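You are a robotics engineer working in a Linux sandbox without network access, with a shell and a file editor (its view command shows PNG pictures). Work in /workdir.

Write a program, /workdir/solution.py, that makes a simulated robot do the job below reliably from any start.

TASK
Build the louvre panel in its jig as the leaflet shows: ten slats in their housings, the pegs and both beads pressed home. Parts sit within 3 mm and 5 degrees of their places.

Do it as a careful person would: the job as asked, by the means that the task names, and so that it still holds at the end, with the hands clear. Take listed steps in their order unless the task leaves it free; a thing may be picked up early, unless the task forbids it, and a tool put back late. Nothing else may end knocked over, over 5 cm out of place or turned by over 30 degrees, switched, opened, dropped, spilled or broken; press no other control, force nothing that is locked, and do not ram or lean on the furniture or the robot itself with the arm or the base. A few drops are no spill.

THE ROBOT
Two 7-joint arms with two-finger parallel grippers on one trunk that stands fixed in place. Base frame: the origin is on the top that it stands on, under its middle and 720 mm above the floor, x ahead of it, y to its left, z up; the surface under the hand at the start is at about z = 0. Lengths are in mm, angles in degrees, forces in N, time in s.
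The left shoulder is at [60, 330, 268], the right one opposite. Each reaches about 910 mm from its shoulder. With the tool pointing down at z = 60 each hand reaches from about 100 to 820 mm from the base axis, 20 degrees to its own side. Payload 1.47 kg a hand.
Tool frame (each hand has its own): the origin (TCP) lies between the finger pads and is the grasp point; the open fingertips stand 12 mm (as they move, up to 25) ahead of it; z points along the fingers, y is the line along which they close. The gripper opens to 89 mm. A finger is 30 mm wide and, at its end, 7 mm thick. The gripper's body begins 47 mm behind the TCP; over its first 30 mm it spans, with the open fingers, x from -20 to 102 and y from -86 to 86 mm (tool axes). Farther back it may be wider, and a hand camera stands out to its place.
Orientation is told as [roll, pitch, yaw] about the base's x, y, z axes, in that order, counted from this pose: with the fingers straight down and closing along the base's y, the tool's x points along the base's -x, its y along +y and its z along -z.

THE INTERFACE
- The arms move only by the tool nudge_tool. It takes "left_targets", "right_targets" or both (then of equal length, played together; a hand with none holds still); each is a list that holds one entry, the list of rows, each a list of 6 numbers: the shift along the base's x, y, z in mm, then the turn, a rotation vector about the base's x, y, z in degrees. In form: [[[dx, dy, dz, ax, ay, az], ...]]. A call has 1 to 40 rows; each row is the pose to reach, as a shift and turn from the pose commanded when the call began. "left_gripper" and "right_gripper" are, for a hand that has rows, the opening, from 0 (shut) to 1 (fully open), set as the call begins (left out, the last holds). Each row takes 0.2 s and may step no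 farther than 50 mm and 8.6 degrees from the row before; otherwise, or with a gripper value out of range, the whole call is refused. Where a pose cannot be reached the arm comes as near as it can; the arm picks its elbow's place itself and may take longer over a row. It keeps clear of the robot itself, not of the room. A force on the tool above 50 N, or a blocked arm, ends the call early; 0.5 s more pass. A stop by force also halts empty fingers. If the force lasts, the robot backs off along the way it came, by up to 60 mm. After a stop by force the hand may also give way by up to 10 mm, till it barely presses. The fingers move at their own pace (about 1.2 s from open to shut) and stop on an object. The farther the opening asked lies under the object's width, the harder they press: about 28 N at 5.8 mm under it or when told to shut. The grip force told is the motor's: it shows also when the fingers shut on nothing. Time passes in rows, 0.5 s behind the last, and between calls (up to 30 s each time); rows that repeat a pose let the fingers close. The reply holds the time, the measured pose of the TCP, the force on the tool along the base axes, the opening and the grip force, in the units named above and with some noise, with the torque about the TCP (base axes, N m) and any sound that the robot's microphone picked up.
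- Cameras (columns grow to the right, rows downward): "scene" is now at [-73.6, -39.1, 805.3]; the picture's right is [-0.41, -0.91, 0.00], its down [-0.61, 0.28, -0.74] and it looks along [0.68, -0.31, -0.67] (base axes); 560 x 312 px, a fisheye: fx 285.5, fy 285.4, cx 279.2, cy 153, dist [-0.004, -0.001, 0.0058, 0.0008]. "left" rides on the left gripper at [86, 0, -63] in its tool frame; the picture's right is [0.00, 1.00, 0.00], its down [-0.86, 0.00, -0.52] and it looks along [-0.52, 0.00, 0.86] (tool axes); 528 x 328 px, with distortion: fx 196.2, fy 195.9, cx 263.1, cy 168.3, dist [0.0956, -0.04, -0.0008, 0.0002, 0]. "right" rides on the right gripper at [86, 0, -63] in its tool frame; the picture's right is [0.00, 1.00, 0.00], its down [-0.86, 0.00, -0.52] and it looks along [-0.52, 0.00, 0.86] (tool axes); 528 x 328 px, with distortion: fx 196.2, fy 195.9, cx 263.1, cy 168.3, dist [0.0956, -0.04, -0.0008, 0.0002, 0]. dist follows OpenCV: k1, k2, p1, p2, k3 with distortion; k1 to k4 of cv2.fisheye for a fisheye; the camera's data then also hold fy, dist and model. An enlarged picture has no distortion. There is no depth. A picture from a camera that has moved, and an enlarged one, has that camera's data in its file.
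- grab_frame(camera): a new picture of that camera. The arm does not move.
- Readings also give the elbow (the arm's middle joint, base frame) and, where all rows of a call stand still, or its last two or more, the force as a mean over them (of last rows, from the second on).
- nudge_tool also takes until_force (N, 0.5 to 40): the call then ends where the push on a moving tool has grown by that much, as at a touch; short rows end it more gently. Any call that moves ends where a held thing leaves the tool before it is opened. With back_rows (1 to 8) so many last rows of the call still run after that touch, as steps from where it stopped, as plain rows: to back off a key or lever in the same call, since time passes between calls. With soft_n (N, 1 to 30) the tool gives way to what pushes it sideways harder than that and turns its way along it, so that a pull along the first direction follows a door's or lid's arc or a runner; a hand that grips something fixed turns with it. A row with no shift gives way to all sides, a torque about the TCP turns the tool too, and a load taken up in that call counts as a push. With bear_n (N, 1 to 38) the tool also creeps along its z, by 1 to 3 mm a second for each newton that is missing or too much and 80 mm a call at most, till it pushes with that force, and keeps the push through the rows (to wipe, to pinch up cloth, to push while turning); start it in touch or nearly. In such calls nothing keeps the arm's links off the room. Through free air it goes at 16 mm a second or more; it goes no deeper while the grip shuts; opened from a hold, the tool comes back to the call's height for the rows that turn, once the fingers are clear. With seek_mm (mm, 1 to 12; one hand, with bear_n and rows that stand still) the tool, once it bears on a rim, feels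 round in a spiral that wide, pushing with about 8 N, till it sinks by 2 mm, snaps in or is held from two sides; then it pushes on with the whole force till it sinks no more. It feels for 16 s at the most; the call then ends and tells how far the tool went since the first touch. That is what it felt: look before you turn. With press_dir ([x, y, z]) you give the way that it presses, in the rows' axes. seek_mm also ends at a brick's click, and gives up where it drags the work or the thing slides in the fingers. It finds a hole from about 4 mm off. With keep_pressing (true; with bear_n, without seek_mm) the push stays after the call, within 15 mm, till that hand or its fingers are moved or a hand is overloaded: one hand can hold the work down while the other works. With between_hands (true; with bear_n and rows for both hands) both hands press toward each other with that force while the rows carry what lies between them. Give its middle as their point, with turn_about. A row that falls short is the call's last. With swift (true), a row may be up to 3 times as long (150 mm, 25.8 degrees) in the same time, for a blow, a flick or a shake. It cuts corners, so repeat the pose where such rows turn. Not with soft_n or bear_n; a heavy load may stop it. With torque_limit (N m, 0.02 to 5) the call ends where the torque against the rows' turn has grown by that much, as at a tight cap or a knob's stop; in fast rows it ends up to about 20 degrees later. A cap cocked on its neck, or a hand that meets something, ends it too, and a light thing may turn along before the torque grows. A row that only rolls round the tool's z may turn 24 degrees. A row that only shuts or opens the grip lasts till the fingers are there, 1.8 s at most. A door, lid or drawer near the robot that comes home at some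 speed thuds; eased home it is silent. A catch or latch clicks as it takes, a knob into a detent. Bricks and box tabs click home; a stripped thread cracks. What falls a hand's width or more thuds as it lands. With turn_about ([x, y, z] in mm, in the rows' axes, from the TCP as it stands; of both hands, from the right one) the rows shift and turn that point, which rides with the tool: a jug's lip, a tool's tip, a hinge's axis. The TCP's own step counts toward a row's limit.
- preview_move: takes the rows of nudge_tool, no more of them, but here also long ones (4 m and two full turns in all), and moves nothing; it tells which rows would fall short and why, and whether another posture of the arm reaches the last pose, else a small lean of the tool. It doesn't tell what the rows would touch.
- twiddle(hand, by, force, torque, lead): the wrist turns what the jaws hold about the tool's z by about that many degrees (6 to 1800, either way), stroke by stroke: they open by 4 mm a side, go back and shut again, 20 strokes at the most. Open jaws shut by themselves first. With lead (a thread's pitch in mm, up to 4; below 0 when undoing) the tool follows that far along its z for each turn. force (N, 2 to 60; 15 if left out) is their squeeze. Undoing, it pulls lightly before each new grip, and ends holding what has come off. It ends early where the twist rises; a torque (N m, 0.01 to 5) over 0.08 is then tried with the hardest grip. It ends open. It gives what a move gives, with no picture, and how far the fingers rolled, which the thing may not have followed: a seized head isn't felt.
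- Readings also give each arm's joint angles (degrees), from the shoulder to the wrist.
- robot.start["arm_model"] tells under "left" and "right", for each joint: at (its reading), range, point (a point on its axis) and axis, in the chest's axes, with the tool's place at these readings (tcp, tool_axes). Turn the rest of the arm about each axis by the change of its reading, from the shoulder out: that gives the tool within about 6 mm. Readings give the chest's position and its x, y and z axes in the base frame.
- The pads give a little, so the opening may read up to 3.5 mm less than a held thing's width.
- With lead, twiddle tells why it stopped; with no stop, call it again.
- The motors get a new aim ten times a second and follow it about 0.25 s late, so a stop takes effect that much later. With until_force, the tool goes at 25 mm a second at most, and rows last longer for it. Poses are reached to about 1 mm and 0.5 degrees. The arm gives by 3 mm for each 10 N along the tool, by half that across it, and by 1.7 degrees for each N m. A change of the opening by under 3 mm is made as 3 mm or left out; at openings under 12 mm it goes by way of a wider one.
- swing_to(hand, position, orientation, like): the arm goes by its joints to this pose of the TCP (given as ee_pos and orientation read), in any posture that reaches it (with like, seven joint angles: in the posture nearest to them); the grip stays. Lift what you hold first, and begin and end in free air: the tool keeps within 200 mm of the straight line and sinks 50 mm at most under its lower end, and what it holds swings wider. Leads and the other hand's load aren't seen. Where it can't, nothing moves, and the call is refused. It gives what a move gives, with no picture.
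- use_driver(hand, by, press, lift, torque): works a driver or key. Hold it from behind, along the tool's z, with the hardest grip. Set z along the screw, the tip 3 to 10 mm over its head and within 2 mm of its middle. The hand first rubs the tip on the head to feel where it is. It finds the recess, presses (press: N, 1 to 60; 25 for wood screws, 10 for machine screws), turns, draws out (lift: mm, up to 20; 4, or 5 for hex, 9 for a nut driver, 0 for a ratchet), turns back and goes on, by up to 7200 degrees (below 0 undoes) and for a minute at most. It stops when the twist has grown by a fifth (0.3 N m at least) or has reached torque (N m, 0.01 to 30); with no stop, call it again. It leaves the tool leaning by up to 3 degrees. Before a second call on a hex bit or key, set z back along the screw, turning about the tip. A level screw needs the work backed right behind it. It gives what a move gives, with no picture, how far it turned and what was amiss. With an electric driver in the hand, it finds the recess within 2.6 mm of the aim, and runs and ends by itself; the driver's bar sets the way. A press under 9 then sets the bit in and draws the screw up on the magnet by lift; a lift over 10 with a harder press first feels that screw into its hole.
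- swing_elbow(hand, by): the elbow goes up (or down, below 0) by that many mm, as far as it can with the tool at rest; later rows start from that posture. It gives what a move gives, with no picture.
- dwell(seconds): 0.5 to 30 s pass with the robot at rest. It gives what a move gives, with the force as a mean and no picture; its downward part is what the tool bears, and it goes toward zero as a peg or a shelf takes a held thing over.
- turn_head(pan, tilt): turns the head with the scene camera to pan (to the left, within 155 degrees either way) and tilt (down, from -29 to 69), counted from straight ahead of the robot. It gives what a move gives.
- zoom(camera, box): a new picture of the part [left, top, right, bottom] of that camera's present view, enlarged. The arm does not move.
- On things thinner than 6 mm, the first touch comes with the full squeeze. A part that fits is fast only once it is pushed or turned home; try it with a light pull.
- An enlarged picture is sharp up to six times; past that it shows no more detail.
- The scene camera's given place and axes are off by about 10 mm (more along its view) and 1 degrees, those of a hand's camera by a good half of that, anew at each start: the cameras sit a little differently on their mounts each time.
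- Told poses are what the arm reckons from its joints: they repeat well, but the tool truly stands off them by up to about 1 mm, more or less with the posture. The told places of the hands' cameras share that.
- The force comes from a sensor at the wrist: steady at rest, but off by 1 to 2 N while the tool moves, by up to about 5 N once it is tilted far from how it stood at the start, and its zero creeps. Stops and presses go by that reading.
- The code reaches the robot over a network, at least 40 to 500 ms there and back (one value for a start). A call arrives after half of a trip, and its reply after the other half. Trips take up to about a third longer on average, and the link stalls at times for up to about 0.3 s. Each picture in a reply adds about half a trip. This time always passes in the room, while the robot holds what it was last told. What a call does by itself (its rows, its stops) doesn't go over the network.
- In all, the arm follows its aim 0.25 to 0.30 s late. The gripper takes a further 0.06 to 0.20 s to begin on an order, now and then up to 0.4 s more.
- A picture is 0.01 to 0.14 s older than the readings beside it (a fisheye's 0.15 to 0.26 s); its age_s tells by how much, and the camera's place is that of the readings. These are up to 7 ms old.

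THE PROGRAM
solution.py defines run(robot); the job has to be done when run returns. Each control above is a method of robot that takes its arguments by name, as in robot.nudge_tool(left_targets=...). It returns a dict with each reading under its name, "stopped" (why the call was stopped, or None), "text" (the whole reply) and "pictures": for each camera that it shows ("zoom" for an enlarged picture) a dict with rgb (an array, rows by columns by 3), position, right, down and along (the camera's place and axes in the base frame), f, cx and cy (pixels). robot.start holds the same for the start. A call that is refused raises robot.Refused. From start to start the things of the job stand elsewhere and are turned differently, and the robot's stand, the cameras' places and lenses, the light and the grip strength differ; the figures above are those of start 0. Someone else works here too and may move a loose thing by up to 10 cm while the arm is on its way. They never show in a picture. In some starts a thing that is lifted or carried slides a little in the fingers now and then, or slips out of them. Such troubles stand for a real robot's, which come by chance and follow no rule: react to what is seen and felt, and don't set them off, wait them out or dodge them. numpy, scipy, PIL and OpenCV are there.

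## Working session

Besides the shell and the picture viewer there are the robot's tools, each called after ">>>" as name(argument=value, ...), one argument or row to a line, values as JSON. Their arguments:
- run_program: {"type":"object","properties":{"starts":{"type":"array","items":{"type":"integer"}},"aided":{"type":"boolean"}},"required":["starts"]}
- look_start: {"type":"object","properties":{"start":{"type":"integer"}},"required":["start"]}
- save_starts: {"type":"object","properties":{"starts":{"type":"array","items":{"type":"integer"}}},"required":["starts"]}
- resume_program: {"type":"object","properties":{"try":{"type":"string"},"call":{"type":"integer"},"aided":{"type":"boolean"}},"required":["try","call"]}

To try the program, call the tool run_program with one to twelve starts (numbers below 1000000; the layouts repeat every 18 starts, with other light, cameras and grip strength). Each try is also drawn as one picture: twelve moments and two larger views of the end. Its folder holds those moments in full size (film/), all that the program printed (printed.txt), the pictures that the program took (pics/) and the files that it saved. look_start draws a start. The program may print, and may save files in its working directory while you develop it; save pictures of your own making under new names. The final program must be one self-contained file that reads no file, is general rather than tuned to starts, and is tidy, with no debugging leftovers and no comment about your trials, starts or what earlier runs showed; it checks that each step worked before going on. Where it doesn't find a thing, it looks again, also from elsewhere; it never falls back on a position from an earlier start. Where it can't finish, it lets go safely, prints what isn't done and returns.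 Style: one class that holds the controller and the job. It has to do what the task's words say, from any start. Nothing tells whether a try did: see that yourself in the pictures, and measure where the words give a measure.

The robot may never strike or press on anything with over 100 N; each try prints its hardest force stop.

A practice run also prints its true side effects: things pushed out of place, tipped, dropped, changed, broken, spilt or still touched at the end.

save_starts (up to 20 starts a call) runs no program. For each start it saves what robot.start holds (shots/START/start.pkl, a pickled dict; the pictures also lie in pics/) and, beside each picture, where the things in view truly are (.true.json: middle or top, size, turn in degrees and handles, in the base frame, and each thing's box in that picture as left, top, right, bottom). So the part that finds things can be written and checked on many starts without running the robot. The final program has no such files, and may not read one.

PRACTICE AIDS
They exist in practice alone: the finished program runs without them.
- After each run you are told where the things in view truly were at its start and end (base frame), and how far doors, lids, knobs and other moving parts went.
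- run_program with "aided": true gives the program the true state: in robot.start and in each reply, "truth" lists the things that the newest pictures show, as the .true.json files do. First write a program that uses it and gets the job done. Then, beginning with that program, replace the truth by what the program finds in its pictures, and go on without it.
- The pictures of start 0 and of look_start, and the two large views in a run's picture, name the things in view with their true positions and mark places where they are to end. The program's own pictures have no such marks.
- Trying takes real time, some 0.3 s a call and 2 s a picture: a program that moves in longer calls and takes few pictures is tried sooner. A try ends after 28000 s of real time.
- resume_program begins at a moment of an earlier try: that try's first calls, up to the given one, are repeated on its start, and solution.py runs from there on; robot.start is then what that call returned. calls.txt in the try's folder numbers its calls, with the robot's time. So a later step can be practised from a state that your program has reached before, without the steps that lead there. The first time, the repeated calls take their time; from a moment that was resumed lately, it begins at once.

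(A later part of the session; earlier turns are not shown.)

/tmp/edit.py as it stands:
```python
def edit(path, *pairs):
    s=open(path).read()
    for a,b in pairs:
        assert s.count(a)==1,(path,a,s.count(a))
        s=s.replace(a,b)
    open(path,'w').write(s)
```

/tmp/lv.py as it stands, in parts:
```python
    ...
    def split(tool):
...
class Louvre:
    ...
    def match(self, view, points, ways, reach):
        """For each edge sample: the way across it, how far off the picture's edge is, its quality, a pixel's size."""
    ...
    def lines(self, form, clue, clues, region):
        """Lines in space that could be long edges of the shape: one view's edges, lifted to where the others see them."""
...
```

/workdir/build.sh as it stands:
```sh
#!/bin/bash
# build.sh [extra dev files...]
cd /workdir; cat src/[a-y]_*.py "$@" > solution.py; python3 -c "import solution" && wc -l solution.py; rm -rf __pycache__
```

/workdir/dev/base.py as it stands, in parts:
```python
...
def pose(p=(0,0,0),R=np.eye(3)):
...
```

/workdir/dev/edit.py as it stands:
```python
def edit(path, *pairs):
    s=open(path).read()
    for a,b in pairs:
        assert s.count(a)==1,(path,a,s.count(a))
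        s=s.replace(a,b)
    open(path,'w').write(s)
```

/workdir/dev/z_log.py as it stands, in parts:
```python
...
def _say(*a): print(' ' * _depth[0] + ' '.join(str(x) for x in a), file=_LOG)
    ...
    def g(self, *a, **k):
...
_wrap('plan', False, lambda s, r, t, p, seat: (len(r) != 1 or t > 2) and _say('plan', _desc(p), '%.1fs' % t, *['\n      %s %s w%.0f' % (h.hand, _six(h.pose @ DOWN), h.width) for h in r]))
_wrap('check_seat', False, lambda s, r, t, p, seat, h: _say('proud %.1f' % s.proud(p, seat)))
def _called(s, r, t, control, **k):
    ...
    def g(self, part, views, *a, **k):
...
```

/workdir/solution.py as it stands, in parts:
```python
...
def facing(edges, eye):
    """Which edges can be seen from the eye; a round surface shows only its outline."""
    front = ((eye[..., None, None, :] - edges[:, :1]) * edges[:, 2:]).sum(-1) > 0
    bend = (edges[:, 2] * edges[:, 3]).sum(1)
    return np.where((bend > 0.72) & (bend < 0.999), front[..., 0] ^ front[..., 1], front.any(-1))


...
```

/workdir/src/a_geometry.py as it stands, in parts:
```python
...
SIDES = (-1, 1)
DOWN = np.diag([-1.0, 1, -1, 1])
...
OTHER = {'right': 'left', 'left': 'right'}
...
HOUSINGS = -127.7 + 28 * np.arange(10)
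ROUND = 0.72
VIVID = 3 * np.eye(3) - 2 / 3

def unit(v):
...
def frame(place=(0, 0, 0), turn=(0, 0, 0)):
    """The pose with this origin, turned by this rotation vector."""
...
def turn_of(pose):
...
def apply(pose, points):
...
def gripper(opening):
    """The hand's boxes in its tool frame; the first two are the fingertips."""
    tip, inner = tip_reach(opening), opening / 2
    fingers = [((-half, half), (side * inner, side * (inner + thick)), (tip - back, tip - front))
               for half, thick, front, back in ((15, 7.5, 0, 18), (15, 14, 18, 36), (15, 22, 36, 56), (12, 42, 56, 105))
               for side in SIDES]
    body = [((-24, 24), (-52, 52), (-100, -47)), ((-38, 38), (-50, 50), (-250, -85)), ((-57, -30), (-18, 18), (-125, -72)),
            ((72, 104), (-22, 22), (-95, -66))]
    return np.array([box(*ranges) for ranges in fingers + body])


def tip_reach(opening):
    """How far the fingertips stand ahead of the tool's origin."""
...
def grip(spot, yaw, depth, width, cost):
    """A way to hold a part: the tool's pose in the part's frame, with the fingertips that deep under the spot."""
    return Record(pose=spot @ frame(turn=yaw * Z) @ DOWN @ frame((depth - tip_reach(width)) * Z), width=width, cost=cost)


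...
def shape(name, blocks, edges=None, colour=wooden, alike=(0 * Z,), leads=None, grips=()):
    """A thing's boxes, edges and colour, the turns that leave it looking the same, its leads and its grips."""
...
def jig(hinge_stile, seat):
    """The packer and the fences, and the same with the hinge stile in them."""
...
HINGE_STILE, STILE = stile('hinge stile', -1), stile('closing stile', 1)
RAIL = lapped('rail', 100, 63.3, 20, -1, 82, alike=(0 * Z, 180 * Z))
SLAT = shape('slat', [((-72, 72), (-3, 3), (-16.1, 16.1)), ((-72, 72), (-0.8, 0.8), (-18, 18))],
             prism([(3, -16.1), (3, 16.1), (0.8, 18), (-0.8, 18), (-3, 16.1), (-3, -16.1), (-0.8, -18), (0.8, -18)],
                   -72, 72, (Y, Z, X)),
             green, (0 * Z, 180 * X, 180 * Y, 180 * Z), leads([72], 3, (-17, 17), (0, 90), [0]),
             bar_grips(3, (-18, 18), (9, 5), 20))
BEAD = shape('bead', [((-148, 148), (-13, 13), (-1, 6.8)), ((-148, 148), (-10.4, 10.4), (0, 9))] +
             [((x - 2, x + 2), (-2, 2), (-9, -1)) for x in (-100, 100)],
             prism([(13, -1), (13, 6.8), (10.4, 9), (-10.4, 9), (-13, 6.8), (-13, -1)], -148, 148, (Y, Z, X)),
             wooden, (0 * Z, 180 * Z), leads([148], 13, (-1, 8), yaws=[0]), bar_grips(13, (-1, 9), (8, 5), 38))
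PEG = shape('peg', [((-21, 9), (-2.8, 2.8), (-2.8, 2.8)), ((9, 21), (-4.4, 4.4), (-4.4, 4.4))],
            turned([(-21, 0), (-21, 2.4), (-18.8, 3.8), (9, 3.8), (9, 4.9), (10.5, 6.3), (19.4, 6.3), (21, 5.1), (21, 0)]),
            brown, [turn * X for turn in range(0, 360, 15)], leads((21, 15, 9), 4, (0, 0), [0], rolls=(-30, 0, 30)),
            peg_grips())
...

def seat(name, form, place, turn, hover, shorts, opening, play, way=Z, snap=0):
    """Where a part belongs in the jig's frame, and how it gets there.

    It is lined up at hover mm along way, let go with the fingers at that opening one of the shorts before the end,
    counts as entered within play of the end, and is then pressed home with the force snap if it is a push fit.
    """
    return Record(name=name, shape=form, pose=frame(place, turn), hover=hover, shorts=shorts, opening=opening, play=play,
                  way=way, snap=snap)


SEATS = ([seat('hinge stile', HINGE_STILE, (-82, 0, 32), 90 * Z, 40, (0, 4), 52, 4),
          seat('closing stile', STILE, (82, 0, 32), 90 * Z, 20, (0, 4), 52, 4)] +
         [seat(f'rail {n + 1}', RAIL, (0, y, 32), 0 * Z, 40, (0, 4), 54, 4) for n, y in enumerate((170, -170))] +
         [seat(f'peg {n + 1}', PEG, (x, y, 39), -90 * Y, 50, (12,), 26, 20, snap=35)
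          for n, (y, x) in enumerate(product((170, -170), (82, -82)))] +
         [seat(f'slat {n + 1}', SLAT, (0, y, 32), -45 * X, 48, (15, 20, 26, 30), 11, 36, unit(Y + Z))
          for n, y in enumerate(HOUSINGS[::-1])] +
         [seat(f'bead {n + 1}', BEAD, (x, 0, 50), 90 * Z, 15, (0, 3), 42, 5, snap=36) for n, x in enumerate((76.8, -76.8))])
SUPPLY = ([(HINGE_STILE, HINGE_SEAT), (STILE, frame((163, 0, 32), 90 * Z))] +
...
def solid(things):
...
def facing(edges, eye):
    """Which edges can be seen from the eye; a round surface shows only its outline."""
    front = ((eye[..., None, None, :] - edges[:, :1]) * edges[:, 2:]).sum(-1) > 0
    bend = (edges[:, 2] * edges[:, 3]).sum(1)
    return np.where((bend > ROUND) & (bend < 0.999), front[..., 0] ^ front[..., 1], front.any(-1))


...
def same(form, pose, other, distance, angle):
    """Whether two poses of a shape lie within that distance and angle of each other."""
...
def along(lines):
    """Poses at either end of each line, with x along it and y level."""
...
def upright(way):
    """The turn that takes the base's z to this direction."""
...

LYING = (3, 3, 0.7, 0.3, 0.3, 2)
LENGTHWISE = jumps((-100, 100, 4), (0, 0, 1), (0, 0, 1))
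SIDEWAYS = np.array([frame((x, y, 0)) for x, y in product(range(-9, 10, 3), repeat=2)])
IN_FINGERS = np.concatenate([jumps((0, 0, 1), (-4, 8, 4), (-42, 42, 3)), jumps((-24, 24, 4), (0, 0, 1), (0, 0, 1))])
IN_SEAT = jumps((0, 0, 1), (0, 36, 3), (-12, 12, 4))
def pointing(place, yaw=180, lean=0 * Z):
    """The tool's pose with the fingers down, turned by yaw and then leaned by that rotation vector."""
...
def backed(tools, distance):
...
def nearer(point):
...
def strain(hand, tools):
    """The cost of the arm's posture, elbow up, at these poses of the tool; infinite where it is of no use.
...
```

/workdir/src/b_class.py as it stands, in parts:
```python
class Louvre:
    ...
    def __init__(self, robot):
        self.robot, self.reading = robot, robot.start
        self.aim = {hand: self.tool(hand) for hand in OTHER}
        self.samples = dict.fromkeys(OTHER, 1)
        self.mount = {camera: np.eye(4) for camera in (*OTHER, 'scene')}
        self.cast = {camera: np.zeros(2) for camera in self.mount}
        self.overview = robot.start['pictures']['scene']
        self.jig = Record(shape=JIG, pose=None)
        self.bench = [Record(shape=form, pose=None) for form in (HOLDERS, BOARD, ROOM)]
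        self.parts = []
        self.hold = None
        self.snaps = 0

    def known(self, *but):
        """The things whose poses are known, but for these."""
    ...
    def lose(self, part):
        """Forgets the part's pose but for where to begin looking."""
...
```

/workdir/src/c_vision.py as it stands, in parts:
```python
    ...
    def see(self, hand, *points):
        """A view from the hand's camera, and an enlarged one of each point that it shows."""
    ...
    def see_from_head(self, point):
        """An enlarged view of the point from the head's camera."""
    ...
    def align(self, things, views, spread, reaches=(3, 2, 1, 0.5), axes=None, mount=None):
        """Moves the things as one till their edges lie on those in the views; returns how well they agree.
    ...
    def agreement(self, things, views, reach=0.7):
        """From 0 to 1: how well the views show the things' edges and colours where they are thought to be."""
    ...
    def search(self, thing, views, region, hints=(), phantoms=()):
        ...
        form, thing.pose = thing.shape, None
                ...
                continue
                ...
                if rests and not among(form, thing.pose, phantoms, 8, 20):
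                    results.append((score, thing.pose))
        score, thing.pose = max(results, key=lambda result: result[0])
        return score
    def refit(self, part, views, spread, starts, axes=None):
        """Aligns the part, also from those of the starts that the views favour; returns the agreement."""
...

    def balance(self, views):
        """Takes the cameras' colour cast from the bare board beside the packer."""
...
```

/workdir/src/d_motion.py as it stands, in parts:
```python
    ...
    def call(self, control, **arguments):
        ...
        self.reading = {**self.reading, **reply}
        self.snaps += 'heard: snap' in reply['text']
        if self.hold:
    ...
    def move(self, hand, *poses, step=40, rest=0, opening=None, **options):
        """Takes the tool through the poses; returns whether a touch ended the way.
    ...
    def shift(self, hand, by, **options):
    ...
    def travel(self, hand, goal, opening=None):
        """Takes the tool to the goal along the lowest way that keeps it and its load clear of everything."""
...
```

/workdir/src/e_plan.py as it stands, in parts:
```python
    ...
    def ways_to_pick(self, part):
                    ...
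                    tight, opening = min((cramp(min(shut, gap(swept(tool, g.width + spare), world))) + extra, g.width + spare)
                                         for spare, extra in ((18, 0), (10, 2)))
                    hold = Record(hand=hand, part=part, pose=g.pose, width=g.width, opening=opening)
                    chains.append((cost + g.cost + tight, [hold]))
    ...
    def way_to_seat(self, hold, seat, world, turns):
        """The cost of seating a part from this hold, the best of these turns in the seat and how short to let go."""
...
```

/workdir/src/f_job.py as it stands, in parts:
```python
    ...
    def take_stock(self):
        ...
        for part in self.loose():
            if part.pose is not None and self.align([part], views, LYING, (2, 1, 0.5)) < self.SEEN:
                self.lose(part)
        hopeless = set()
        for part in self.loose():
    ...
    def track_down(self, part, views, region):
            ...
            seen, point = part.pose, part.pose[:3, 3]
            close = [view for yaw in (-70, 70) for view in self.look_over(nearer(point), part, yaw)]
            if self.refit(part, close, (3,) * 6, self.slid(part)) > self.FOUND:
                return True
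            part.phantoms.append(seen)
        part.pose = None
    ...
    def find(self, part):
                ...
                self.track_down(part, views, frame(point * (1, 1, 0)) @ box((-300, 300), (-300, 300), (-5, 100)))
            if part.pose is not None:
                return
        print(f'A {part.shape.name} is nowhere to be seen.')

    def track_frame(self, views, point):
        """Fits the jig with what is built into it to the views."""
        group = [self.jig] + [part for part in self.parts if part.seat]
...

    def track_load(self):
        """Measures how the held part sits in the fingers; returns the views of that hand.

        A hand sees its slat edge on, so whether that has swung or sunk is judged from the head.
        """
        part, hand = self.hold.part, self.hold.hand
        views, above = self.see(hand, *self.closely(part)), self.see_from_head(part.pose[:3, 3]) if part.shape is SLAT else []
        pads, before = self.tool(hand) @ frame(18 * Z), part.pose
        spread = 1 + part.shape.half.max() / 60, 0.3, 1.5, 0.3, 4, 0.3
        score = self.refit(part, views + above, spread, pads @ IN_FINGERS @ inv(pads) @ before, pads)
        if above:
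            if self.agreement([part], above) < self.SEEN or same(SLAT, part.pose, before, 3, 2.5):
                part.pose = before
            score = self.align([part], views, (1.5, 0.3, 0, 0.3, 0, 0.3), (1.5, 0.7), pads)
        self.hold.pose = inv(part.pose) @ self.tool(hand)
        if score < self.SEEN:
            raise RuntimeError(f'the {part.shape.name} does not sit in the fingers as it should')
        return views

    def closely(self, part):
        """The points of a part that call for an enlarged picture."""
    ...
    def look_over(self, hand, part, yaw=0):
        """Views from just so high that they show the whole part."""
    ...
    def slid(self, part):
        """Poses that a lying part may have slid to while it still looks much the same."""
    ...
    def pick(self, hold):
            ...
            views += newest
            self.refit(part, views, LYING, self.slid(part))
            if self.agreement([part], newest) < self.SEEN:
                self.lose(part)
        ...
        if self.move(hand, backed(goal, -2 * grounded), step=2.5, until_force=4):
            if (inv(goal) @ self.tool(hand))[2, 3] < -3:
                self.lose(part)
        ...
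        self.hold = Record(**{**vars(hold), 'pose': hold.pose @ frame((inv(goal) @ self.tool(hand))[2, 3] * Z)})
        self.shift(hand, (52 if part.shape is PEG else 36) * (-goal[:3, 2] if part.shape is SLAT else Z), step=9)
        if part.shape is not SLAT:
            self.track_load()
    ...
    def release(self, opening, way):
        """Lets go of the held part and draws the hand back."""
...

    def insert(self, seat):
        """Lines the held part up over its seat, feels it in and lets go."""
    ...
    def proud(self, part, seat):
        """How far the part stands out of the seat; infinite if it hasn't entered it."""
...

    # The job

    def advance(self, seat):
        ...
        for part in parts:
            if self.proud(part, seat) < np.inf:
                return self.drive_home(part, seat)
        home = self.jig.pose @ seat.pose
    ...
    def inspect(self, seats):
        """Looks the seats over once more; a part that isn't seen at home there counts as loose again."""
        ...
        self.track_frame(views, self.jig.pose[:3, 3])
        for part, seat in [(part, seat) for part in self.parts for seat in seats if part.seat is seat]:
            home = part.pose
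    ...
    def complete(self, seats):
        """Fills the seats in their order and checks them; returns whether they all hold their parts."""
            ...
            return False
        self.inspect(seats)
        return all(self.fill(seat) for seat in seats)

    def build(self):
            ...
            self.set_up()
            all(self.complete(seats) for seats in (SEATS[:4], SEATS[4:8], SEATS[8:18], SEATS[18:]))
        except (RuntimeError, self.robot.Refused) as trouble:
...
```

```bash
cd /workdir && python3 - <<'EOF'
import sys; sys.path.insert(0,'dev')
from edit import edit
edit('src/a_geometry.py',
("(bend > ROUND)","(bend > 0.72)"),("ROUND = 0.72\n",""),
("((15, 7.5, 0, 18),","((15, 8.5, 0, 18),"),
("    return Record(pose=spot @ frame(turn=yaw * Z) @ DOWN @ frame((depth - tip_reach(width)) * Z), width=width, cost=cost)",
 "    pose = spot @ frame(turn=yaw * Z) @ DOWN @ frame((depth - tip_reach(width)) * Z)\n    return Record(pose=pose, depth=depth, width=width, cost=cost)"),
('''def seat(name, form, place, turn, hover, shorts, opening, play, way=Z, snap=0):
    """Where a part belongs in the jig's frame, and how it gets there.

    It is lined up at hover mm along way, let go with the fingers at that opening one of the shorts before the end,
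    counts as entered within play of the end, and is then pressed home with the force snap if it is a push fit.
    """
    return Record(name=name, shape=form, pose=frame(place, turn), hover=hover, shorts=shorts, opening=opening, play=play,
                  way=way, snap=snap)
''','''def seat(name, form, place, turn, hover, shorts, opening, play, way=Z, seek=0, aside=0 * Y, snap=0):
    """Where a part belongs in the jig's frame, and how it gets there.

    It is lined up at hover mm along way and felt in, by a spiral as wide as seek or else by steps along its length
    while it keeps aside. It counts as entered within play of the end, is let go with the fingers at that opening one
    of the shorts before the end, and is then pressed home with the force snap if it is a push fit.
    """
    return Record(name=name, shape=form, pose=frame(place, turn), hover=hover, shorts=shorts, opening=opening, play=play,
                  way=way, seek=seek, aside=aside, snap=snap)
'''),
("90 * Z, 40, (0, 4), 52, 4),","90 * Z, 40, (0, 4), 52, 4, seek=3),"),
("90 * Z, 20, (0, 4), 52, 4)]","90 * Z, 20, (0, 4), 52, 4, seek=3)]"),
("[seat(f'rail {n + 1}', RAIL, (0, y, 32), 0 * Z, 40, (0, 4), 54, 4) for n, y in enumerate((170, -170))]",
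 "[seat(f'rail {n + 1}', RAIL, (0, 170 * side, 32), 0 * Z, 30, (0, 4), 54, 10, aside=2 * side * Y)\n          for n, side in enumerate((1, -1))]"),
("26, 20, snap=35)","26, 20, seek=3, snap=35)"),
("11, 36, unit(Y + Z))","11, 34, unit(Y + Z))"),
("[seat(f'bead {n + 1}', BEAD, (x, 0, 50), 90 * Z, 15, (0, 3), 42, 5, snap=36) for n, x in enumerate((76.8, -76.8))])",
 "[seat(f'bead {n + 1}', BEAD, (x, 0, 50), 90 * Z, 18, (0, 3), 42, 4, seek=4, snap=36)\n          for n, x in enumerate((76.8, -76.8))])"),
("LYING = (3, 3, 0.7, 0.3, 0.3, 2)\n","LYING = (3, 3, 0.4, 0.3, 0.3, 2)\nFLIPS = np.array([frame(turn=180 * axis) for axis in (0 * X, X, Y, Z)])\n"),
)
edit('src/b_class.py',("self.snaps = 0","self.snapped = False"))
edit('src/d_motion.py',("self.snaps += 'heard: snap' in reply['text']","self.snapped |= any(row.startswith('heard') and 'snap' in row for row in reply['text'].splitlines())"))
edit('src/c_vision.py',
("                    results.append((score, thing.pose))\n        score, thing.pose = max(results, key=lambda result: result[0])",
 "                    results.append((score - 0.08 * (form is BEAD and thing.pose[2, 2] < -0.5), thing.pose))\n        score, thing.pose = max(results, key=lambda result: result[0])"),
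('''    def balance(self, views):''','''    def tell_apart(self, part, views):
        """Settles which way round a frame member lies, as its outline is much the same each way."""
        if part.shape is STILE or part.shape is RAIL:
            results = []
            for part.pose in part.pose @ FLIPS[:4 // len(part.shape.alike)]:
                results.append((self.align([part], views, (0.5,) * 6, (1.5, 0.7)), part.pose))
            part.pose = max(results, key=lambda result: result[0])[1]

    def balance(self, views):'''))
edit('src/e_plan.py',("for spare, extra in ((18, 0), (10, 2)))","for spare, extra in ((18, 0), (10, 2), (6, 5)))"),
("pose=g.pose, width=g.width, opening=opening)","pose=g.pose, width=g.width, opening=opening, depth=g.depth)"))
s=open('src/f_job.py').read()
a=s.index('    def track_load(self):'); b=s.index('    def closely(self')
s=s[:a]+'''    def track_load(self):
        """Measures how the held part sits in the fingers; returns the views of that hand.

        A hand sees a bar edge on, so whether that has swung or sunk is judged from the head.
        """
        part, hand, form = self.hold.part, self.hold.hand, self.hold.part.shape
        views, above = self.see(hand, *self.closely(part)), [] if form is PEG else self.see_from_head(part.pose[:3, 3])
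        pads, before, borne_out = self.tool(hand) @ frame(18 * Z), part.pose, self.agreement([part], above)
        score = self.refit(part, views + above, (2, 0.3, 1.5, 0.3, 4, 0.3), pads @ IN_FINGERS @ inv(pads) @ before, pads)
        if above:
            if self.agreement([part], above) < borne_out + 0.08 or same(form, part.pose, before, 3, 2.5):
                part.pose = before
            score = self.align([part], views, (1.5 if form is SLAT else 0.2, 0.3, 0, 0.3, 0, 0.3), (1.5, 0.7), pads)
        self.hold.pose = inv(part.pose) @ self.tool(hand)
        if score < self.SEEN:
            raise RuntimeError(f'the {form.name} does not sit in the fingers as it should')
        return views

'''+s[b:]
a=s.index('    def insert(self, seat):'); b=s.index('    # The job')
s=s[:a]+'''    def over(self, seat, distance):
        """The tool's pose that has the held part so far out of the seat."""
        return self.jig.pose @ frame(distance * seat.way) @ seat.pose @ self.hold.pose

    def way_out(self, seat):
        return self.jig.pose[:3, :3] @ seat.way

    def height(self, part, seat):
        """How far the part is from the end of its way into the seat."""
        return (part.pose - self.jig.pose @ seat.pose)[:3, 3] @ self.way_out(seat)

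    def entered(self, part, seat):
        """Whether both ends of the part are in line with the seat and far enough in."""
        home, ends = self.jig.pose @ seat.pose, np.outer(SIDES, part.shape.half * X)
        aside = np.cross(apply(part.pose, ends) - apply(home, ends), self.way_out(seat))
        return self.height(part, seat) < seat.play and norm(aside, axis=1).max() < 4 and same(part.shape, part.pose, home, 50, 15)

    def spiral_in(self, seat, short):
        """Lowers the held part and, where it meets a rim, feels round for the way in."""
        part, hand = self.hold.part, self.hold.hand
        self.move(hand, self.over(seat, seat.hover))
        self.move(hand, self.over(seat, short - 2), step=2, until_force=5)
        if self.height(part, seat) > short + 2.5:
            self.move(hand, rest=10, bear_n=10, seek_mm=seat.seek, press_dir=(-self.way_out(seat)).tolist())
            if self.height(part, seat) < short + 4 and not seat.snap:
                self.move(hand, self.over(seat, short + 0.5), step=1, until_force=4)

    def sidle_in(self, seat, short):
        """Lowers a part that just fits between the stiles, stepping away from whichever end catches."""
        part, hand, aside = self.hold.part, self.hold.hand, frame(self.jig.pose[:3, :3] @ seat.aside)
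        for _ in range(8):
            self.move(hand, aside @ self.over(seat, seat.hover), step=7, rest=2)
            idle = np.array(self.reading[hand + '_torque'])
            self.move(hand, aside @ self.over(seat, short - 2), step=2, until_force=5)
            if self.height(part, seat) < seat.play:
                if seat.aside.any():
                    self.move(hand, self.over(seat, self.height(part, seat) + 0.5), step=0.7, until_force=4)
                return
            self.shift(hand, -1.2 * self.way_out(seat), rest=3, until_force=10)
            twist = (self.reading[hand + '_torque'] - idle) @ self.jig.pose[:3, 1]
            self.hold.pose = frame(0.8 * np.sign(twist) * X) @ self.hold.pose

    def insert(self, seat):
        """Lines the held part up over its seat, feels it in and lets go."""
        hold, part, hand = self.hold, self.hold.part, self.hold.hand
        hold.pose = self.way_to_seat(hold, seat, solid(self.known(part)), part.shape.alike)[1] @ hold.pose
        self.travel(hand, self.over(seat, seat.hover + 20))
        for distance in (seat.hover + 20, seat.hover):
            self.move(hand, self.over(seat, distance), step=7)
            if self.track_frame(self.track_load(), self.over(seat, 0)[:3, 3]) < self.SEEN:
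                raise RuntimeError('the frame is not where it was')
            cost, _, short = self.way_to_seat(hold, seat, solid(self.known(part)), FLIPS[:1])
            if cost == np.inf:
                return
        self.snapped = False
        (self.spiral_in if seat.seek else self.sidle_in)(seat, short)
        height = self.height(part, seat)
        if height > max(seat.play, short + 2.5):
            self.shift(hand, (seat.hover + 20 - height) * self.way_out(seat), step=7)
            raise RuntimeError('it does not go in')
        self.release(seat.opening, self.way_out(seat))
        if seat.snap:
            part.pose = self.jig.pose @ frame(min(height, seat.play - 1) * seat.way) @ seat.pose
        else:
            self.check_seat(part, seat, hand)

    def check_seat(self, part, seat, hand):
        """Measures a part that should be in the seat."""
        views, axes = self.look_over(hand, part), frame(seat.pose[:3, 3], upright(seat.way))
        self.track_frame(views, part.pose[:3, 3])
        starts = self.jig.pose @ axes @ IN_SEAT @ inv(axes) @ seat.pose
        if self.refit(part, views, (1, 1, 4, 1, 1, 1), starts, self.jig.pose @ axes) < self.SEEN:
            self.lose(part)
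            raise RuntimeError(f'the {part.shape.name} is not in its place')
        self.tell_apart(part, views)

    def press(self, part, seat, force):
        """Feels for the part's middle with shut fingers and presses on it if it has entered; returns the hand."""
        way = self.way_out(seat)
        top = apply(self.jig.pose, seat.pose[:3, 3]) + way * (21 if part.shape is PEG else part.shape.half[2])
        tools = [(hand, backed(pointing(top, yaw, upright(way)), tip_reach(0))) for hand in OTHER
                 for yaw in ((0, 180) if part.shape is SLAT else (90, 180, 270))]
        hand, tool = min(tools, key=lambda option: strain(*option) + norm(self.aim[option[0]][:3, 3] - top) / 100)
        self.travel(hand, backed(tool, seat.play + 35), 0)
        self.move(hand, backed(tool, seat.play + 12), step=10)
        if self.move(hand, backed(tool, -4), step=2, until_force=3) and (self.tool(hand) - tool)[:3, 3] @ way < seat.play:
            self.move(hand, rest=20, bear_n=force, soft_n=2)
        self.shift(hand, 75 * way, step=15)
        return hand

    def drive_home(self, part, seat):
        """Finishes a part that has entered its seat."""
        if seat.snap:
            self.press(part, seat, seat.snap)
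            if not self.snapped:
                self.lose(part)
                raise RuntimeError('it did not snap in')
        elif self.height(part, seat) > 2:
            self.check_seat(part, seat, self.press(part, seat, 6))
            if not self.entered(part, seat) or self.height(part, seat) > 2:
                raise RuntimeError('it is not home')
        part.pose, part.seat, self.snapped = self.jig.pose @ seat.pose, seat, False

'''+s[b:]
open('src/f_job.py','w').write(s)
edit('src/f_job.py',
("            if self.proud(part, seat) < np.inf:\n","            if self.entered(part, seat):\n"),
("""            if part.pose is not None and self.align([part], views, LYING, (2, 1, 0.5)) < self.SEEN:
                self.lose(part)
""","""            if part.pose is not None:
                self.align([part], views, LYING, (2, 1, 0.5))
                self.tell_apart(part, views)
                if self.agreement([part], views) < self.SEEN:
                    self.lose(part)
"""),
("""            close = [view for yaw in (-70, 70) for view in self.look_over(nearer(point), part, yaw)]
            if self.refit(part, close, (3,) * 6, self.slid(part)) > self.FOUND:
                return True
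""","""            close = [view for yaw in (-75, 0, 75) for view in self.look_over(nearer(point), part, yaw)]
            if self.refit(part, close, (3,) * 6, self.slid(part)) > self.FOUND:
                self.tell_apart(part, close)
                return True
"""),
("""            self.refit(part, views, LYING, self.slid(part))
""","""            if part.shape.half[0] < 120:
                self.refit(part, views, LYING, self.slid(part))
            else:
                self.refit(part, views, (0.2, 3, 0.2, 0.3, 0.1, 2), self.slid(part), along(apply(part.pose, [[0 * X, X]]))[0])
"""),
("if (inv(goal) @ self.tool(hand))[2, 3] < -3:","if (inv(goal) @ self.tool(hand))[2, 3] < min(-3, 6 - hold.depth):"),
("""        self.shift(hand, (52 if part.shape is PEG else 36) * (-goal[:3, 2] if part.shape is SLAT else Z), step=9)
""","""        edgeways = part.shape is SLAT and abs(part.pose[2, 2]) > 0.5
        self.shift(hand, 50 * (part.pose[:3, 2] * np.sign(part.pose[2, 2]) if edgeways else Z), step=9)
"""),
("for part in self.parts for seat in seats if part.seat is seat]:","for part in self.parts for seat in seats if part.seat is seat and not seat.snap]:"),
("""            all(self.complete(seats) for seats in (SEATS[:4], SEATS[4:8], SEATS[8:18], SEATS[18:]))""",
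 """            all(self.complete(seats) for seats in (SEATS[:4], SEATS[4:18], SEATS[18:]))"""),
("""        self.inspect(seats)
        return all""","""        if not seats[-1].snap:
            self.inspect(seats)
        return all"""),
)
edit('dev/z_log.py',("_say('proud %.1f' % s.proud(p, seat))","_say('height %.1f' % s.height(p, seat), s.entered(p, seat), 'yaw %.0f' % turn_of(p.pose)[2])"))
EOF
./build.sh dev/z_log.py; grep -n "proud\|snaps" solution.py
```

```text
1433 solution.py
```

```bash
cd /workdir && python3 - <<'EOF'
import sys; sys.path.insert(0,'dev')
from edit import edit
edit('src/f_job.py',
("""        aside = np.cross(apply(part.pose, ends) - apply(home, ends), self.way_out(seat))
""","""        aside = np.cross(apply(part.pose, ends * np.sign(part.pose[:3, 0] @ home[:3, 0])) - apply(home, ends), self.way_out(seat))
"""))
EOF
./build.sh dev/z_log.py; nproc; free -g | head -2
```

```text
1433 solution.py
2
               total        used        free      shared  buff/cache   available
Mem:               3           0           3           0           0           3
```

>>> run_program(
  starts=[0,1,12,4,16],
  aided=true,
)

```text
start 0: the program ran to its end; ended at 1032 s after 570 calls; force stops 1, the hardest at 50 N; side effects: none; picture: runs/029_start0/film.png
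truly, at the start (base frame, mm): closing stile middle [720.0, -91.0, 18.0], turned 87.0 degrees; louvre rail middle [467.0, -552.0, 32.0], turned 90.0 degrees; louvre rail middle [455.0, -498.0, 32.0], turned -91.0 degrees; louvre slat middle [607.0, 118.0, 33.0], turned 90.0 degrees; louvre slat middle [607.0, 165.0, 33.0], turned 90.0 degrees; louvre slat middle [607.0, 212.0, 33.0], turned 90.0 degrees; louvre slat middle [607.0, 259.0, 33.0], turned 90.0 degrees; louvre slat middle [607.0, 306.0, 33.0], turned 90.0 degrees; louvre slat middle [437.0, 118.0, 33.0], turned 90.0 degrees; louvre slat middle [437.0, 165.0, 33.0], turned 90.0 degrees; louvre slat middle [437.0, 212.0, 33.0], turned 90.0 degrees; louvre slat middle [437.0, 259.0, 33.0], turned 90.0 degrees; louvre slat middle [437.0, 306.0, 33.0], turned 90.0 degrees; cover bead middle [522.0, -417.0, 26.0], turned -180.0 degrees; oak peg middle [637.0, -567.0, 39.0], turned 90.0 degrees; oak peg middle [637.0, -531.0, 39.0], turned 90.0 degrees
truly, at the end (base frame, mm): closing stile middle [579.0, -127.0, 32.0], turned 90.0 degrees; louvre rail middle [497.0, -297.0, 32.0], turned 90.0 degrees; louvre rail middle [497.0, 43.0, 32.0], turned -90.0 degrees; louvre slat middle [497.0, -59.0, 32.0], turned 90.0 degrees; louvre slat middle [497.0, -87.0, 32.0], turned 90.0 degrees; louvre slat middle [498.0, -143.0, 32.0], turned 90.0 degrees; louvre slat middle [498.0, -199.0, 32.0], turned 90.0 degrees; louvre slat middle [497.0, -255.0, 32.0], turned 90.0 degrees; louvre slat middle [497.0, -3.0, 32.0], turned 90.0 degrees; louvre slat middle [498.0, -31.0, 32.0], turned 90.0 degrees; louvre slat middle [497.0, -115.0, 32.0], turned 90.0 degrees; louvre slat middle [497.0, -171.0, 32.0], turned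 90.0 degrees; louvre slat middle [497.0, -227.0, 32.0], turned 90.0 degrees; cover bead middle [420.0, -127.0, 50.0], turned -90.0 degrees; oak peg middle [416.0, -297.0, 39.0], turned 90.0 degrees; oak peg middle [579.0, -297.0, 39.0], turned 83.0 degrees
slat 10: the slat slipped out of the fingers
The panel is built.

start 1: the program ran to its end; ended at 903 s after 517 calls; force stops 1, the hardest at 50 N; side effects: none; picture: runs/029_start1/film.png
truly, at the start (base frame, mm): closing stile middle [660.0, -127.0, 32.0], turned 90.0 degrees; louvre rail middle [442.0, -576.0, 32.0], turned 109.0 degrees; louvre rail middle [467.0, -480.0, 32.0], turned 90.0 degrees; louvre slat middle [607.0, 118.0, 33.0], turned 90.0 degrees; louvre slat middle [607.0, 165.0, 33.0], turned 90.0 degrees; louvre slat middle [607.0, 212.0, 33.0], turned 90.0 degrees; louvre slat middle [607.0, 259.0, 33.0], turned 90.0 degrees; louvre slat middle [607.0, 306.0, 33.0], turned 90.0 degrees; louvre slat middle [437.0, 118.0, 33.0], turned 90.0 degrees; louvre slat middle [437.0, 165.0, 33.0], turned 90.0 degrees; louvre slat middle [437.0, 212.0, 33.0], turned 90.0 degrees; louvre slat middle [437.0, 259.0, 33.0], turned 90.0 degrees; louvre slat middle [437.0, 306.0, 33.0], turned 90.0 degrees; cover bead middle [522.0, -417.0, 26.0], turned -180.0 degrees; oak peg middle [637.0, -567.0, 39.0], turned 90.0 degrees; oak peg middle [637.0, -531.0, 39.0], turned 90.0 degrees
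truly, at the end (base frame, mm): closing stile middle [579.0, -127.0, 32.0], turned 90.0 degrees; louvre rail middle [497.0, -297.0, 32.0], turned 90.0 degrees; louvre rail middle [497.0, 43.0, 32.0], turned 90.0 degrees; louvre slat middle [497.0, -31.0, 32.0], turned 90.0 degrees; louvre slat middle [497.0, -87.0, 32.0], turned 90.0 degrees; louvre slat middle [497.0, -143.0, 32.0], turned 90.0 degrees; louvre slat middle [497.0, -199.0, 32.0], turned 90.0 degrees; louvre slat middle [497.0, -255.0, 32.0], turned 90.0 degrees; louvre slat middle [497.0, -3.0, 32.0], turned 90.0 degrees; louvre slat middle [497.0, -59.0, 32.0], turned 90.0 degrees; louvre slat middle [497.0, -115.0, 32.0], turned 90.0 degrees; louvre slat middle [497.0, -171.0, 32.0], turned 90.0 degrees; louvre slat middle [497.0, -227.0, 32.0], turned 90.0 degrees; cover bead middle [420.0, -127.0, 50.0], turned -90.0 degrees; oak peg middle [415.0, -297.0, 39.0], turned 123.0 degrees; oak peg middle [579.0, -297.0, 39.0], turned 120.0 degrees
The panel is built.

start 12: the program ran to its end; ended at 867 s after 520 calls; force stops 0; side effects: none; picture: runs/029_start12/film.png
truly, at the start (base frame, mm): closing stile middle [680.0, -103.0, 32.0], turned -81.0 degrees; louvre rail middle [467.0, -552.0, 32.0], turned 90.0 degrees; louvre rail middle [467.0, -480.0, 32.0], turned 90.0 degrees; louvre slat middle [607.0, 118.0, 33.0], turned 90.0 degrees; louvre slat middle [607.0, 165.0, 33.0], turned 90.0 degrees; louvre slat middle [607.0, 212.0, 33.0], turned 90.0 degrees; louvre slat middle [607.0, 259.0, 33.0], turned 90.0 degrees; louvre slat middle [607.0, 306.0, 33.0], turned 90.0 degrees; louvre slat middle [437.0, 118.0, 33.0], turned 90.0 degrees; louvre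 slat middle [437.0, 165.0, 33.0], turned 90.0 degrees; louvre slat middle [437.0, 212.0, 33.0], turned 90.0 degrees; louvre slat middle [437.0, 259.0, 33.0], turned 90.0 degrees; louvre slat middle [437.0, 306.0, 33.0], turned 90.0 degrees; cover bead middle [522.0, -417.0, 26.0], turned -180.0 degrees; oak peg middle [637.0, -567.0, 39.0], turned 90.0 degrees; oak peg middle [637.0, -531.0, 39.0], turned 90.0 degrees
truly, at the end (base frame, mm): closing stile middle [579.0, -127.0, 32.0], turned 90.0 degrees; louvre rail middle [497.0, -297.0, 32.0], turned 90.0 degrees; louvre rail middle [497.0, 43.0, 32.0], turned 90.0 degrees; louvre slat middle [496.0, -31.0, 32.0], turned 90.0 degrees; louvre slat middle [497.0, -87.0, 32.0], turned 90.0 degrees; louvre slat middle [497.0, -143.0, 32.0], turned 90.0 degrees; louvre slat middle [497.0, -171.0, 32.0], turned 90.0 degrees; louvre slat middle [497.0, -227.0, 32.0], turned 90.0 degrees; louvre slat middle [497.0, -3.0, 32.0], turned 90.0 degrees; louvre slat middle [497.0, -59.0, 32.0], turned 90.0 degrees; louvre slat middle [497.0, -115.0, 32.0], turned 90.0 degrees; louvre slat middle [497.0, -199.0, 32.0], turned 90.0 degrees; louvre slat middle [497.0, -255.0, 32.0], turned 90.0 degrees; cover bead middle [420.0, -127.0, 50.0], turned -90.0 degrees; oak peg middle [415.0, -297.0, 39.0], turned 103.0 degrees; oak peg middle [579.0, -297.0, 39.0], turned 99.0 degrees
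The panel is built.

start 4: the program ran to its end; ended at 910 s after 536 calls; force stops 0; side effects: none; picture: runs/029_start4/film.png
truly, at the start (base frame, mm): closing stile middle [660.0, -227.0, 32.0], turned 90.0 degrees; louvre rail middle [377.0, -668.0, 32.0], turned -71.0 degrees; louvre rail middle [467.0, -580.0, 32.0], turned 90.0 degrees; louvre slat middle [607.0, 18.0, 33.0], turned 90.0 degrees; louvre slat middle [607.0, 65.0, 33.0], turned 90.0 degrees; louvre slat middle [607.0, 112.0, 33.0], turned 90.0 degrees; louvre slat middle [607.0, 159.0, 33.0], turned 90.0 degrees; louvre slat middle [607.0, 206.0, 33.0], turned 90.0 degrees; louvre slat middle [437.0, 18.0, 33.0], turned 90.0 degrees; louvre slat middle [437.0, 65.0, 33.0], turned 90.0 degrees; louvre slat middle [437.0, 112.0, 33.0], turned 90.0 degrees; louvre slat middle [437.0, 159.0, 33.0], turned 90.0 degrees; louvre slat middle [437.0, 206.0, 33.0], turned 90.0 degrees; cover bead middle [522.0, -517.0, 26.0], turned -180.0 degrees; oak peg middle [637.0, -667.0, 39.0], turned 90.0 degrees; oak peg middle [637.0, -631.0, 39.0], turned 90.0 degrees
truly, at the end (base frame, mm): closing stile middle [579.0, -226.0, 32.0], turned 90.0 degrees; louvre rail middle [497.0, -396.0, 32.0], turned -90.0 degrees; louvre rail middle [497.0, -57.0, 32.0], turned 90.0 degrees; louvre slat middle [497.0, -130.0, 32.0], turned 90.0 degrees; louvre slat middle [496.0, -186.0, 32.0], turned 90.0 degrees; louvre slat middle [496.0, -242.0, 32.0], turned 90.0 degrees; louvre slat middle [496.0, -298.0, 32.0], turned 90.0 degrees; louvre slat middle [497.0, -354.0, 32.0], turned -90.0 degrees; louvre slat middle [497.0, -102.0, 32.0], turned 90.0 degrees; louvre slat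 middle [497.0, -158.0, 32.0], turned 90.0 degrees; louvre slat middle [496.0, -214.0, 32.0], turned 90.0 degrees; louvre slat middle [496.0, -270.0, 32.0], turned 90.0 degrees; louvre slat middle [497.0, -326.0, 32.0], turned 90.0 degrees; cover bead middle [420.0, -226.0, 50.0], turned -90.0 degrees; oak peg middle [415.0, -396.0, 39.0], turned 37.0 degrees; oak peg middle [579.0, -396.0, 39.0], turned 105.0 degrees
The panel is built.

start 16: the program ran to its end; ended at 1191 s after 542 calls; force stops 0; side effects: none; picture: runs/029_start16/film.png
truly, at the start (base frame, mm): closing stile middle [660.0, -127.0, 32.0], turned 90.0 degrees; louvre rail middle [420.0, -633.0, 20.0], turned 104.0 degrees; louvre rail middle [467.0, -480.0, 32.0], turned 90.0 degrees; louvre slat middle [607.0, 118.0, 33.0], turned 90.0 degrees; louvre slat middle [607.0, 165.0, 33.0], turned 90.0 degrees; louvre slat middle [607.0, 212.0, 33.0], turned 90.0 degrees; louvre slat middle [607.0, 259.0, 33.0], turned 90.0 degrees; louvre slat middle [607.0, 306.0, 33.0], turned 90.0 degrees; louvre slat middle [437.0, 118.0, 33.0], turned 90.0 degrees; louvre slat middle [437.0, 165.0, 33.0], turned 90.0 degrees; louvre slat middle [437.0, 212.0, 33.0], turned 90.0 degrees; louvre slat middle [437.0, 259.0, 33.0], turned 90.0 degrees; louvre slat middle [437.0, 306.0, 33.0], turned 90.0 degrees; cover bead middle [522.0, -417.0, 26.0], turned -180.0 degrees; oak peg middle [637.0, -567.0, 39.0], turned 90.0 degrees; oak peg middle [637.0, -531.0, 39.0], turned 90.0 degrees
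truly, at the end (base frame, mm): closing stile middle [579.0, -126.0, 32.0], turned 90.0 degrees; louvre rail middle [497.0, -297.0, 32.0], turned -90.0 degrees; louvre rail middle [497.0, 43.0, 32.0], turned 90.0 degrees; louvre slat middle [497.0, -30.0, 32.0], turned 90.0 degrees; louvre slat middle [496.0, -86.0, 32.0], turned 90.0 degrees; louvre slat middle [497.0, -142.0, 32.0], turned 90.0 degrees; louvre slat middle [497.0, -198.0, 32.0], turned 90.0 degrees; louvre slat middle [497.0, -254.0, 32.0], turned 90.0 degrees; louvre slat middle [496.0, -2.0, 32.0], turned 90.0 degrees; louvre slat middle [497.0, -58.0, 32.0], turned 90.0 degrees; louvre slat middle [497.0, -114.0, 32.0], turned 90.0 degrees; louvre slat middle [497.0, -170.0, 32.0], turned 90.0 degrees; louvre slat middle [496.0, -226.0, 32.0], turned 90.0 degrees; cover bead middle [420.0, -127.0, 50.0], turned -90.0 degrees; oak peg middle [415.0, -297.0, 39.0], turned 117.0 degrees; oak peg middle [579.0, -296.0, 39.0], turned 115.0 degrees
The panel is built.
```

```bash
cd /workdir && cat > dev/sum.py <<'EOF'
import sys,re,glob
for pat in sys.argv[1:]:
  for run in sorted(glob.glob('/workdir/runs/'+pat)):
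    name=''; ev={}; lines=open(run+'/log.txt').read().split('\n'); out=[]
    for l in lines:
        m=re.match(r'> fill (.*) t=',l)
        if m: name=m.group(1)
        def add(k): ev.setdefault(name,[]).append(k)
        if "'seek_mm'" in l: add('s')
        if "'until_force': 10" in l: add('d')
        if '> hand_over' in l: add('H')
        if '> find' in l: add('F')
        if '> lay_down' in l: add('L')
        if '> press' in l and not name.startswith(('peg','bead')): add('P')
        if '!!' in l: out.append('   %s: %s'%(name,l.strip()))
        if l.strip().startswith('. #') and ('row ' in l) and 'TOUCH' not in l and 'sank' not in l: out.append('   %s: %s'%(name,l.strip()[:230]))
        if 'unfilled' in l and '[]' not in l or 'Traceback' in l: out.append('   '+l)
    print(run.split('/')[-1],lines[-2],'|',' '.join('%s:%s'%(k.replace(' ',''),''.join(v)) for k,v in ev.items()))
    for o in out: print(o)
EOF
python3 dev/sum.py '029*'
```

```text
029_start0 END t=1032 calls 570 cpu 83 | closingstile:Hs rail2:dd peg1:s peg2:s peg3:s peg4:s slat10:F bead2:s
   peg 1: . #185 r {'bear_n': 35} [577.9, 40.7, 84.0] F [-0.5, -0.9, 1.9] T [0.04, 0.09, 0.0] w 0.0 J [29, 41, 9, 82, -7, 57, 39] row 8 (right hand): the force on the tool passed its limit at 50 N (th ['heard: snap', 'stops so far: 1, the h
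   slat 10: . #476 l  [587.0, 305.3, 118.1] F [0.3, -0.1, 0.2] T [0.02, 0.02, -0.01] w 0.0 J [28, 20, -27, 112, 12, 50, -5] row 6 (left hand): the held thing left the tool; the commanded pose is ['stops so far: 1, the hardest at 50 N']
   slat 10: !! pick the slat slipped out of the fingers
029_start1 END t=903 calls 517 cpu 60 | peg1:s peg2:s peg3:s peg4:s bead2:s
   bead 2: . #515 r {'bear_n': 36} [419.9, -127.2, 83.0] F [-0.8, -1.1, 1.4] T [0.1, 0.03, 0.01] w 0.0 J [20, 4, 9, 140, -1, 37, 30] row 5 (right hand): the force on the tool passed its limit at 50 N (th ['heard: snap', 'stops so far: 1, the
029_start12 END t=866 calls 520 cpu 63 | rail2:d peg1:s peg2:s peg3:s peg4:s bead2:s
029_start16 END t=1190 calls 542 cpu 78 | rail2:HH peg1:s peg2:s peg3:s peg4:s bead2:s
029_start4 END t=910 calls 536 cpu 71 | peg1:s peg2:s peg3:s peg4:s slat10:H bead1:s bead2:s
```

```bash
cd /workdir && python3 - <<'EOF'
import sys; sys.path.insert(0,'dev')
from edit import edit
edit('src/f_job.py',
("""            self.move(hand, rest=20, bear_n=force, soft_n=2)
""","""            self.move(hand, backed(tool, -force / 2), step=1, until_force=force)
"""))
EOF
./build.sh dev/z_log.py
```

```text
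1433 solution.py
```

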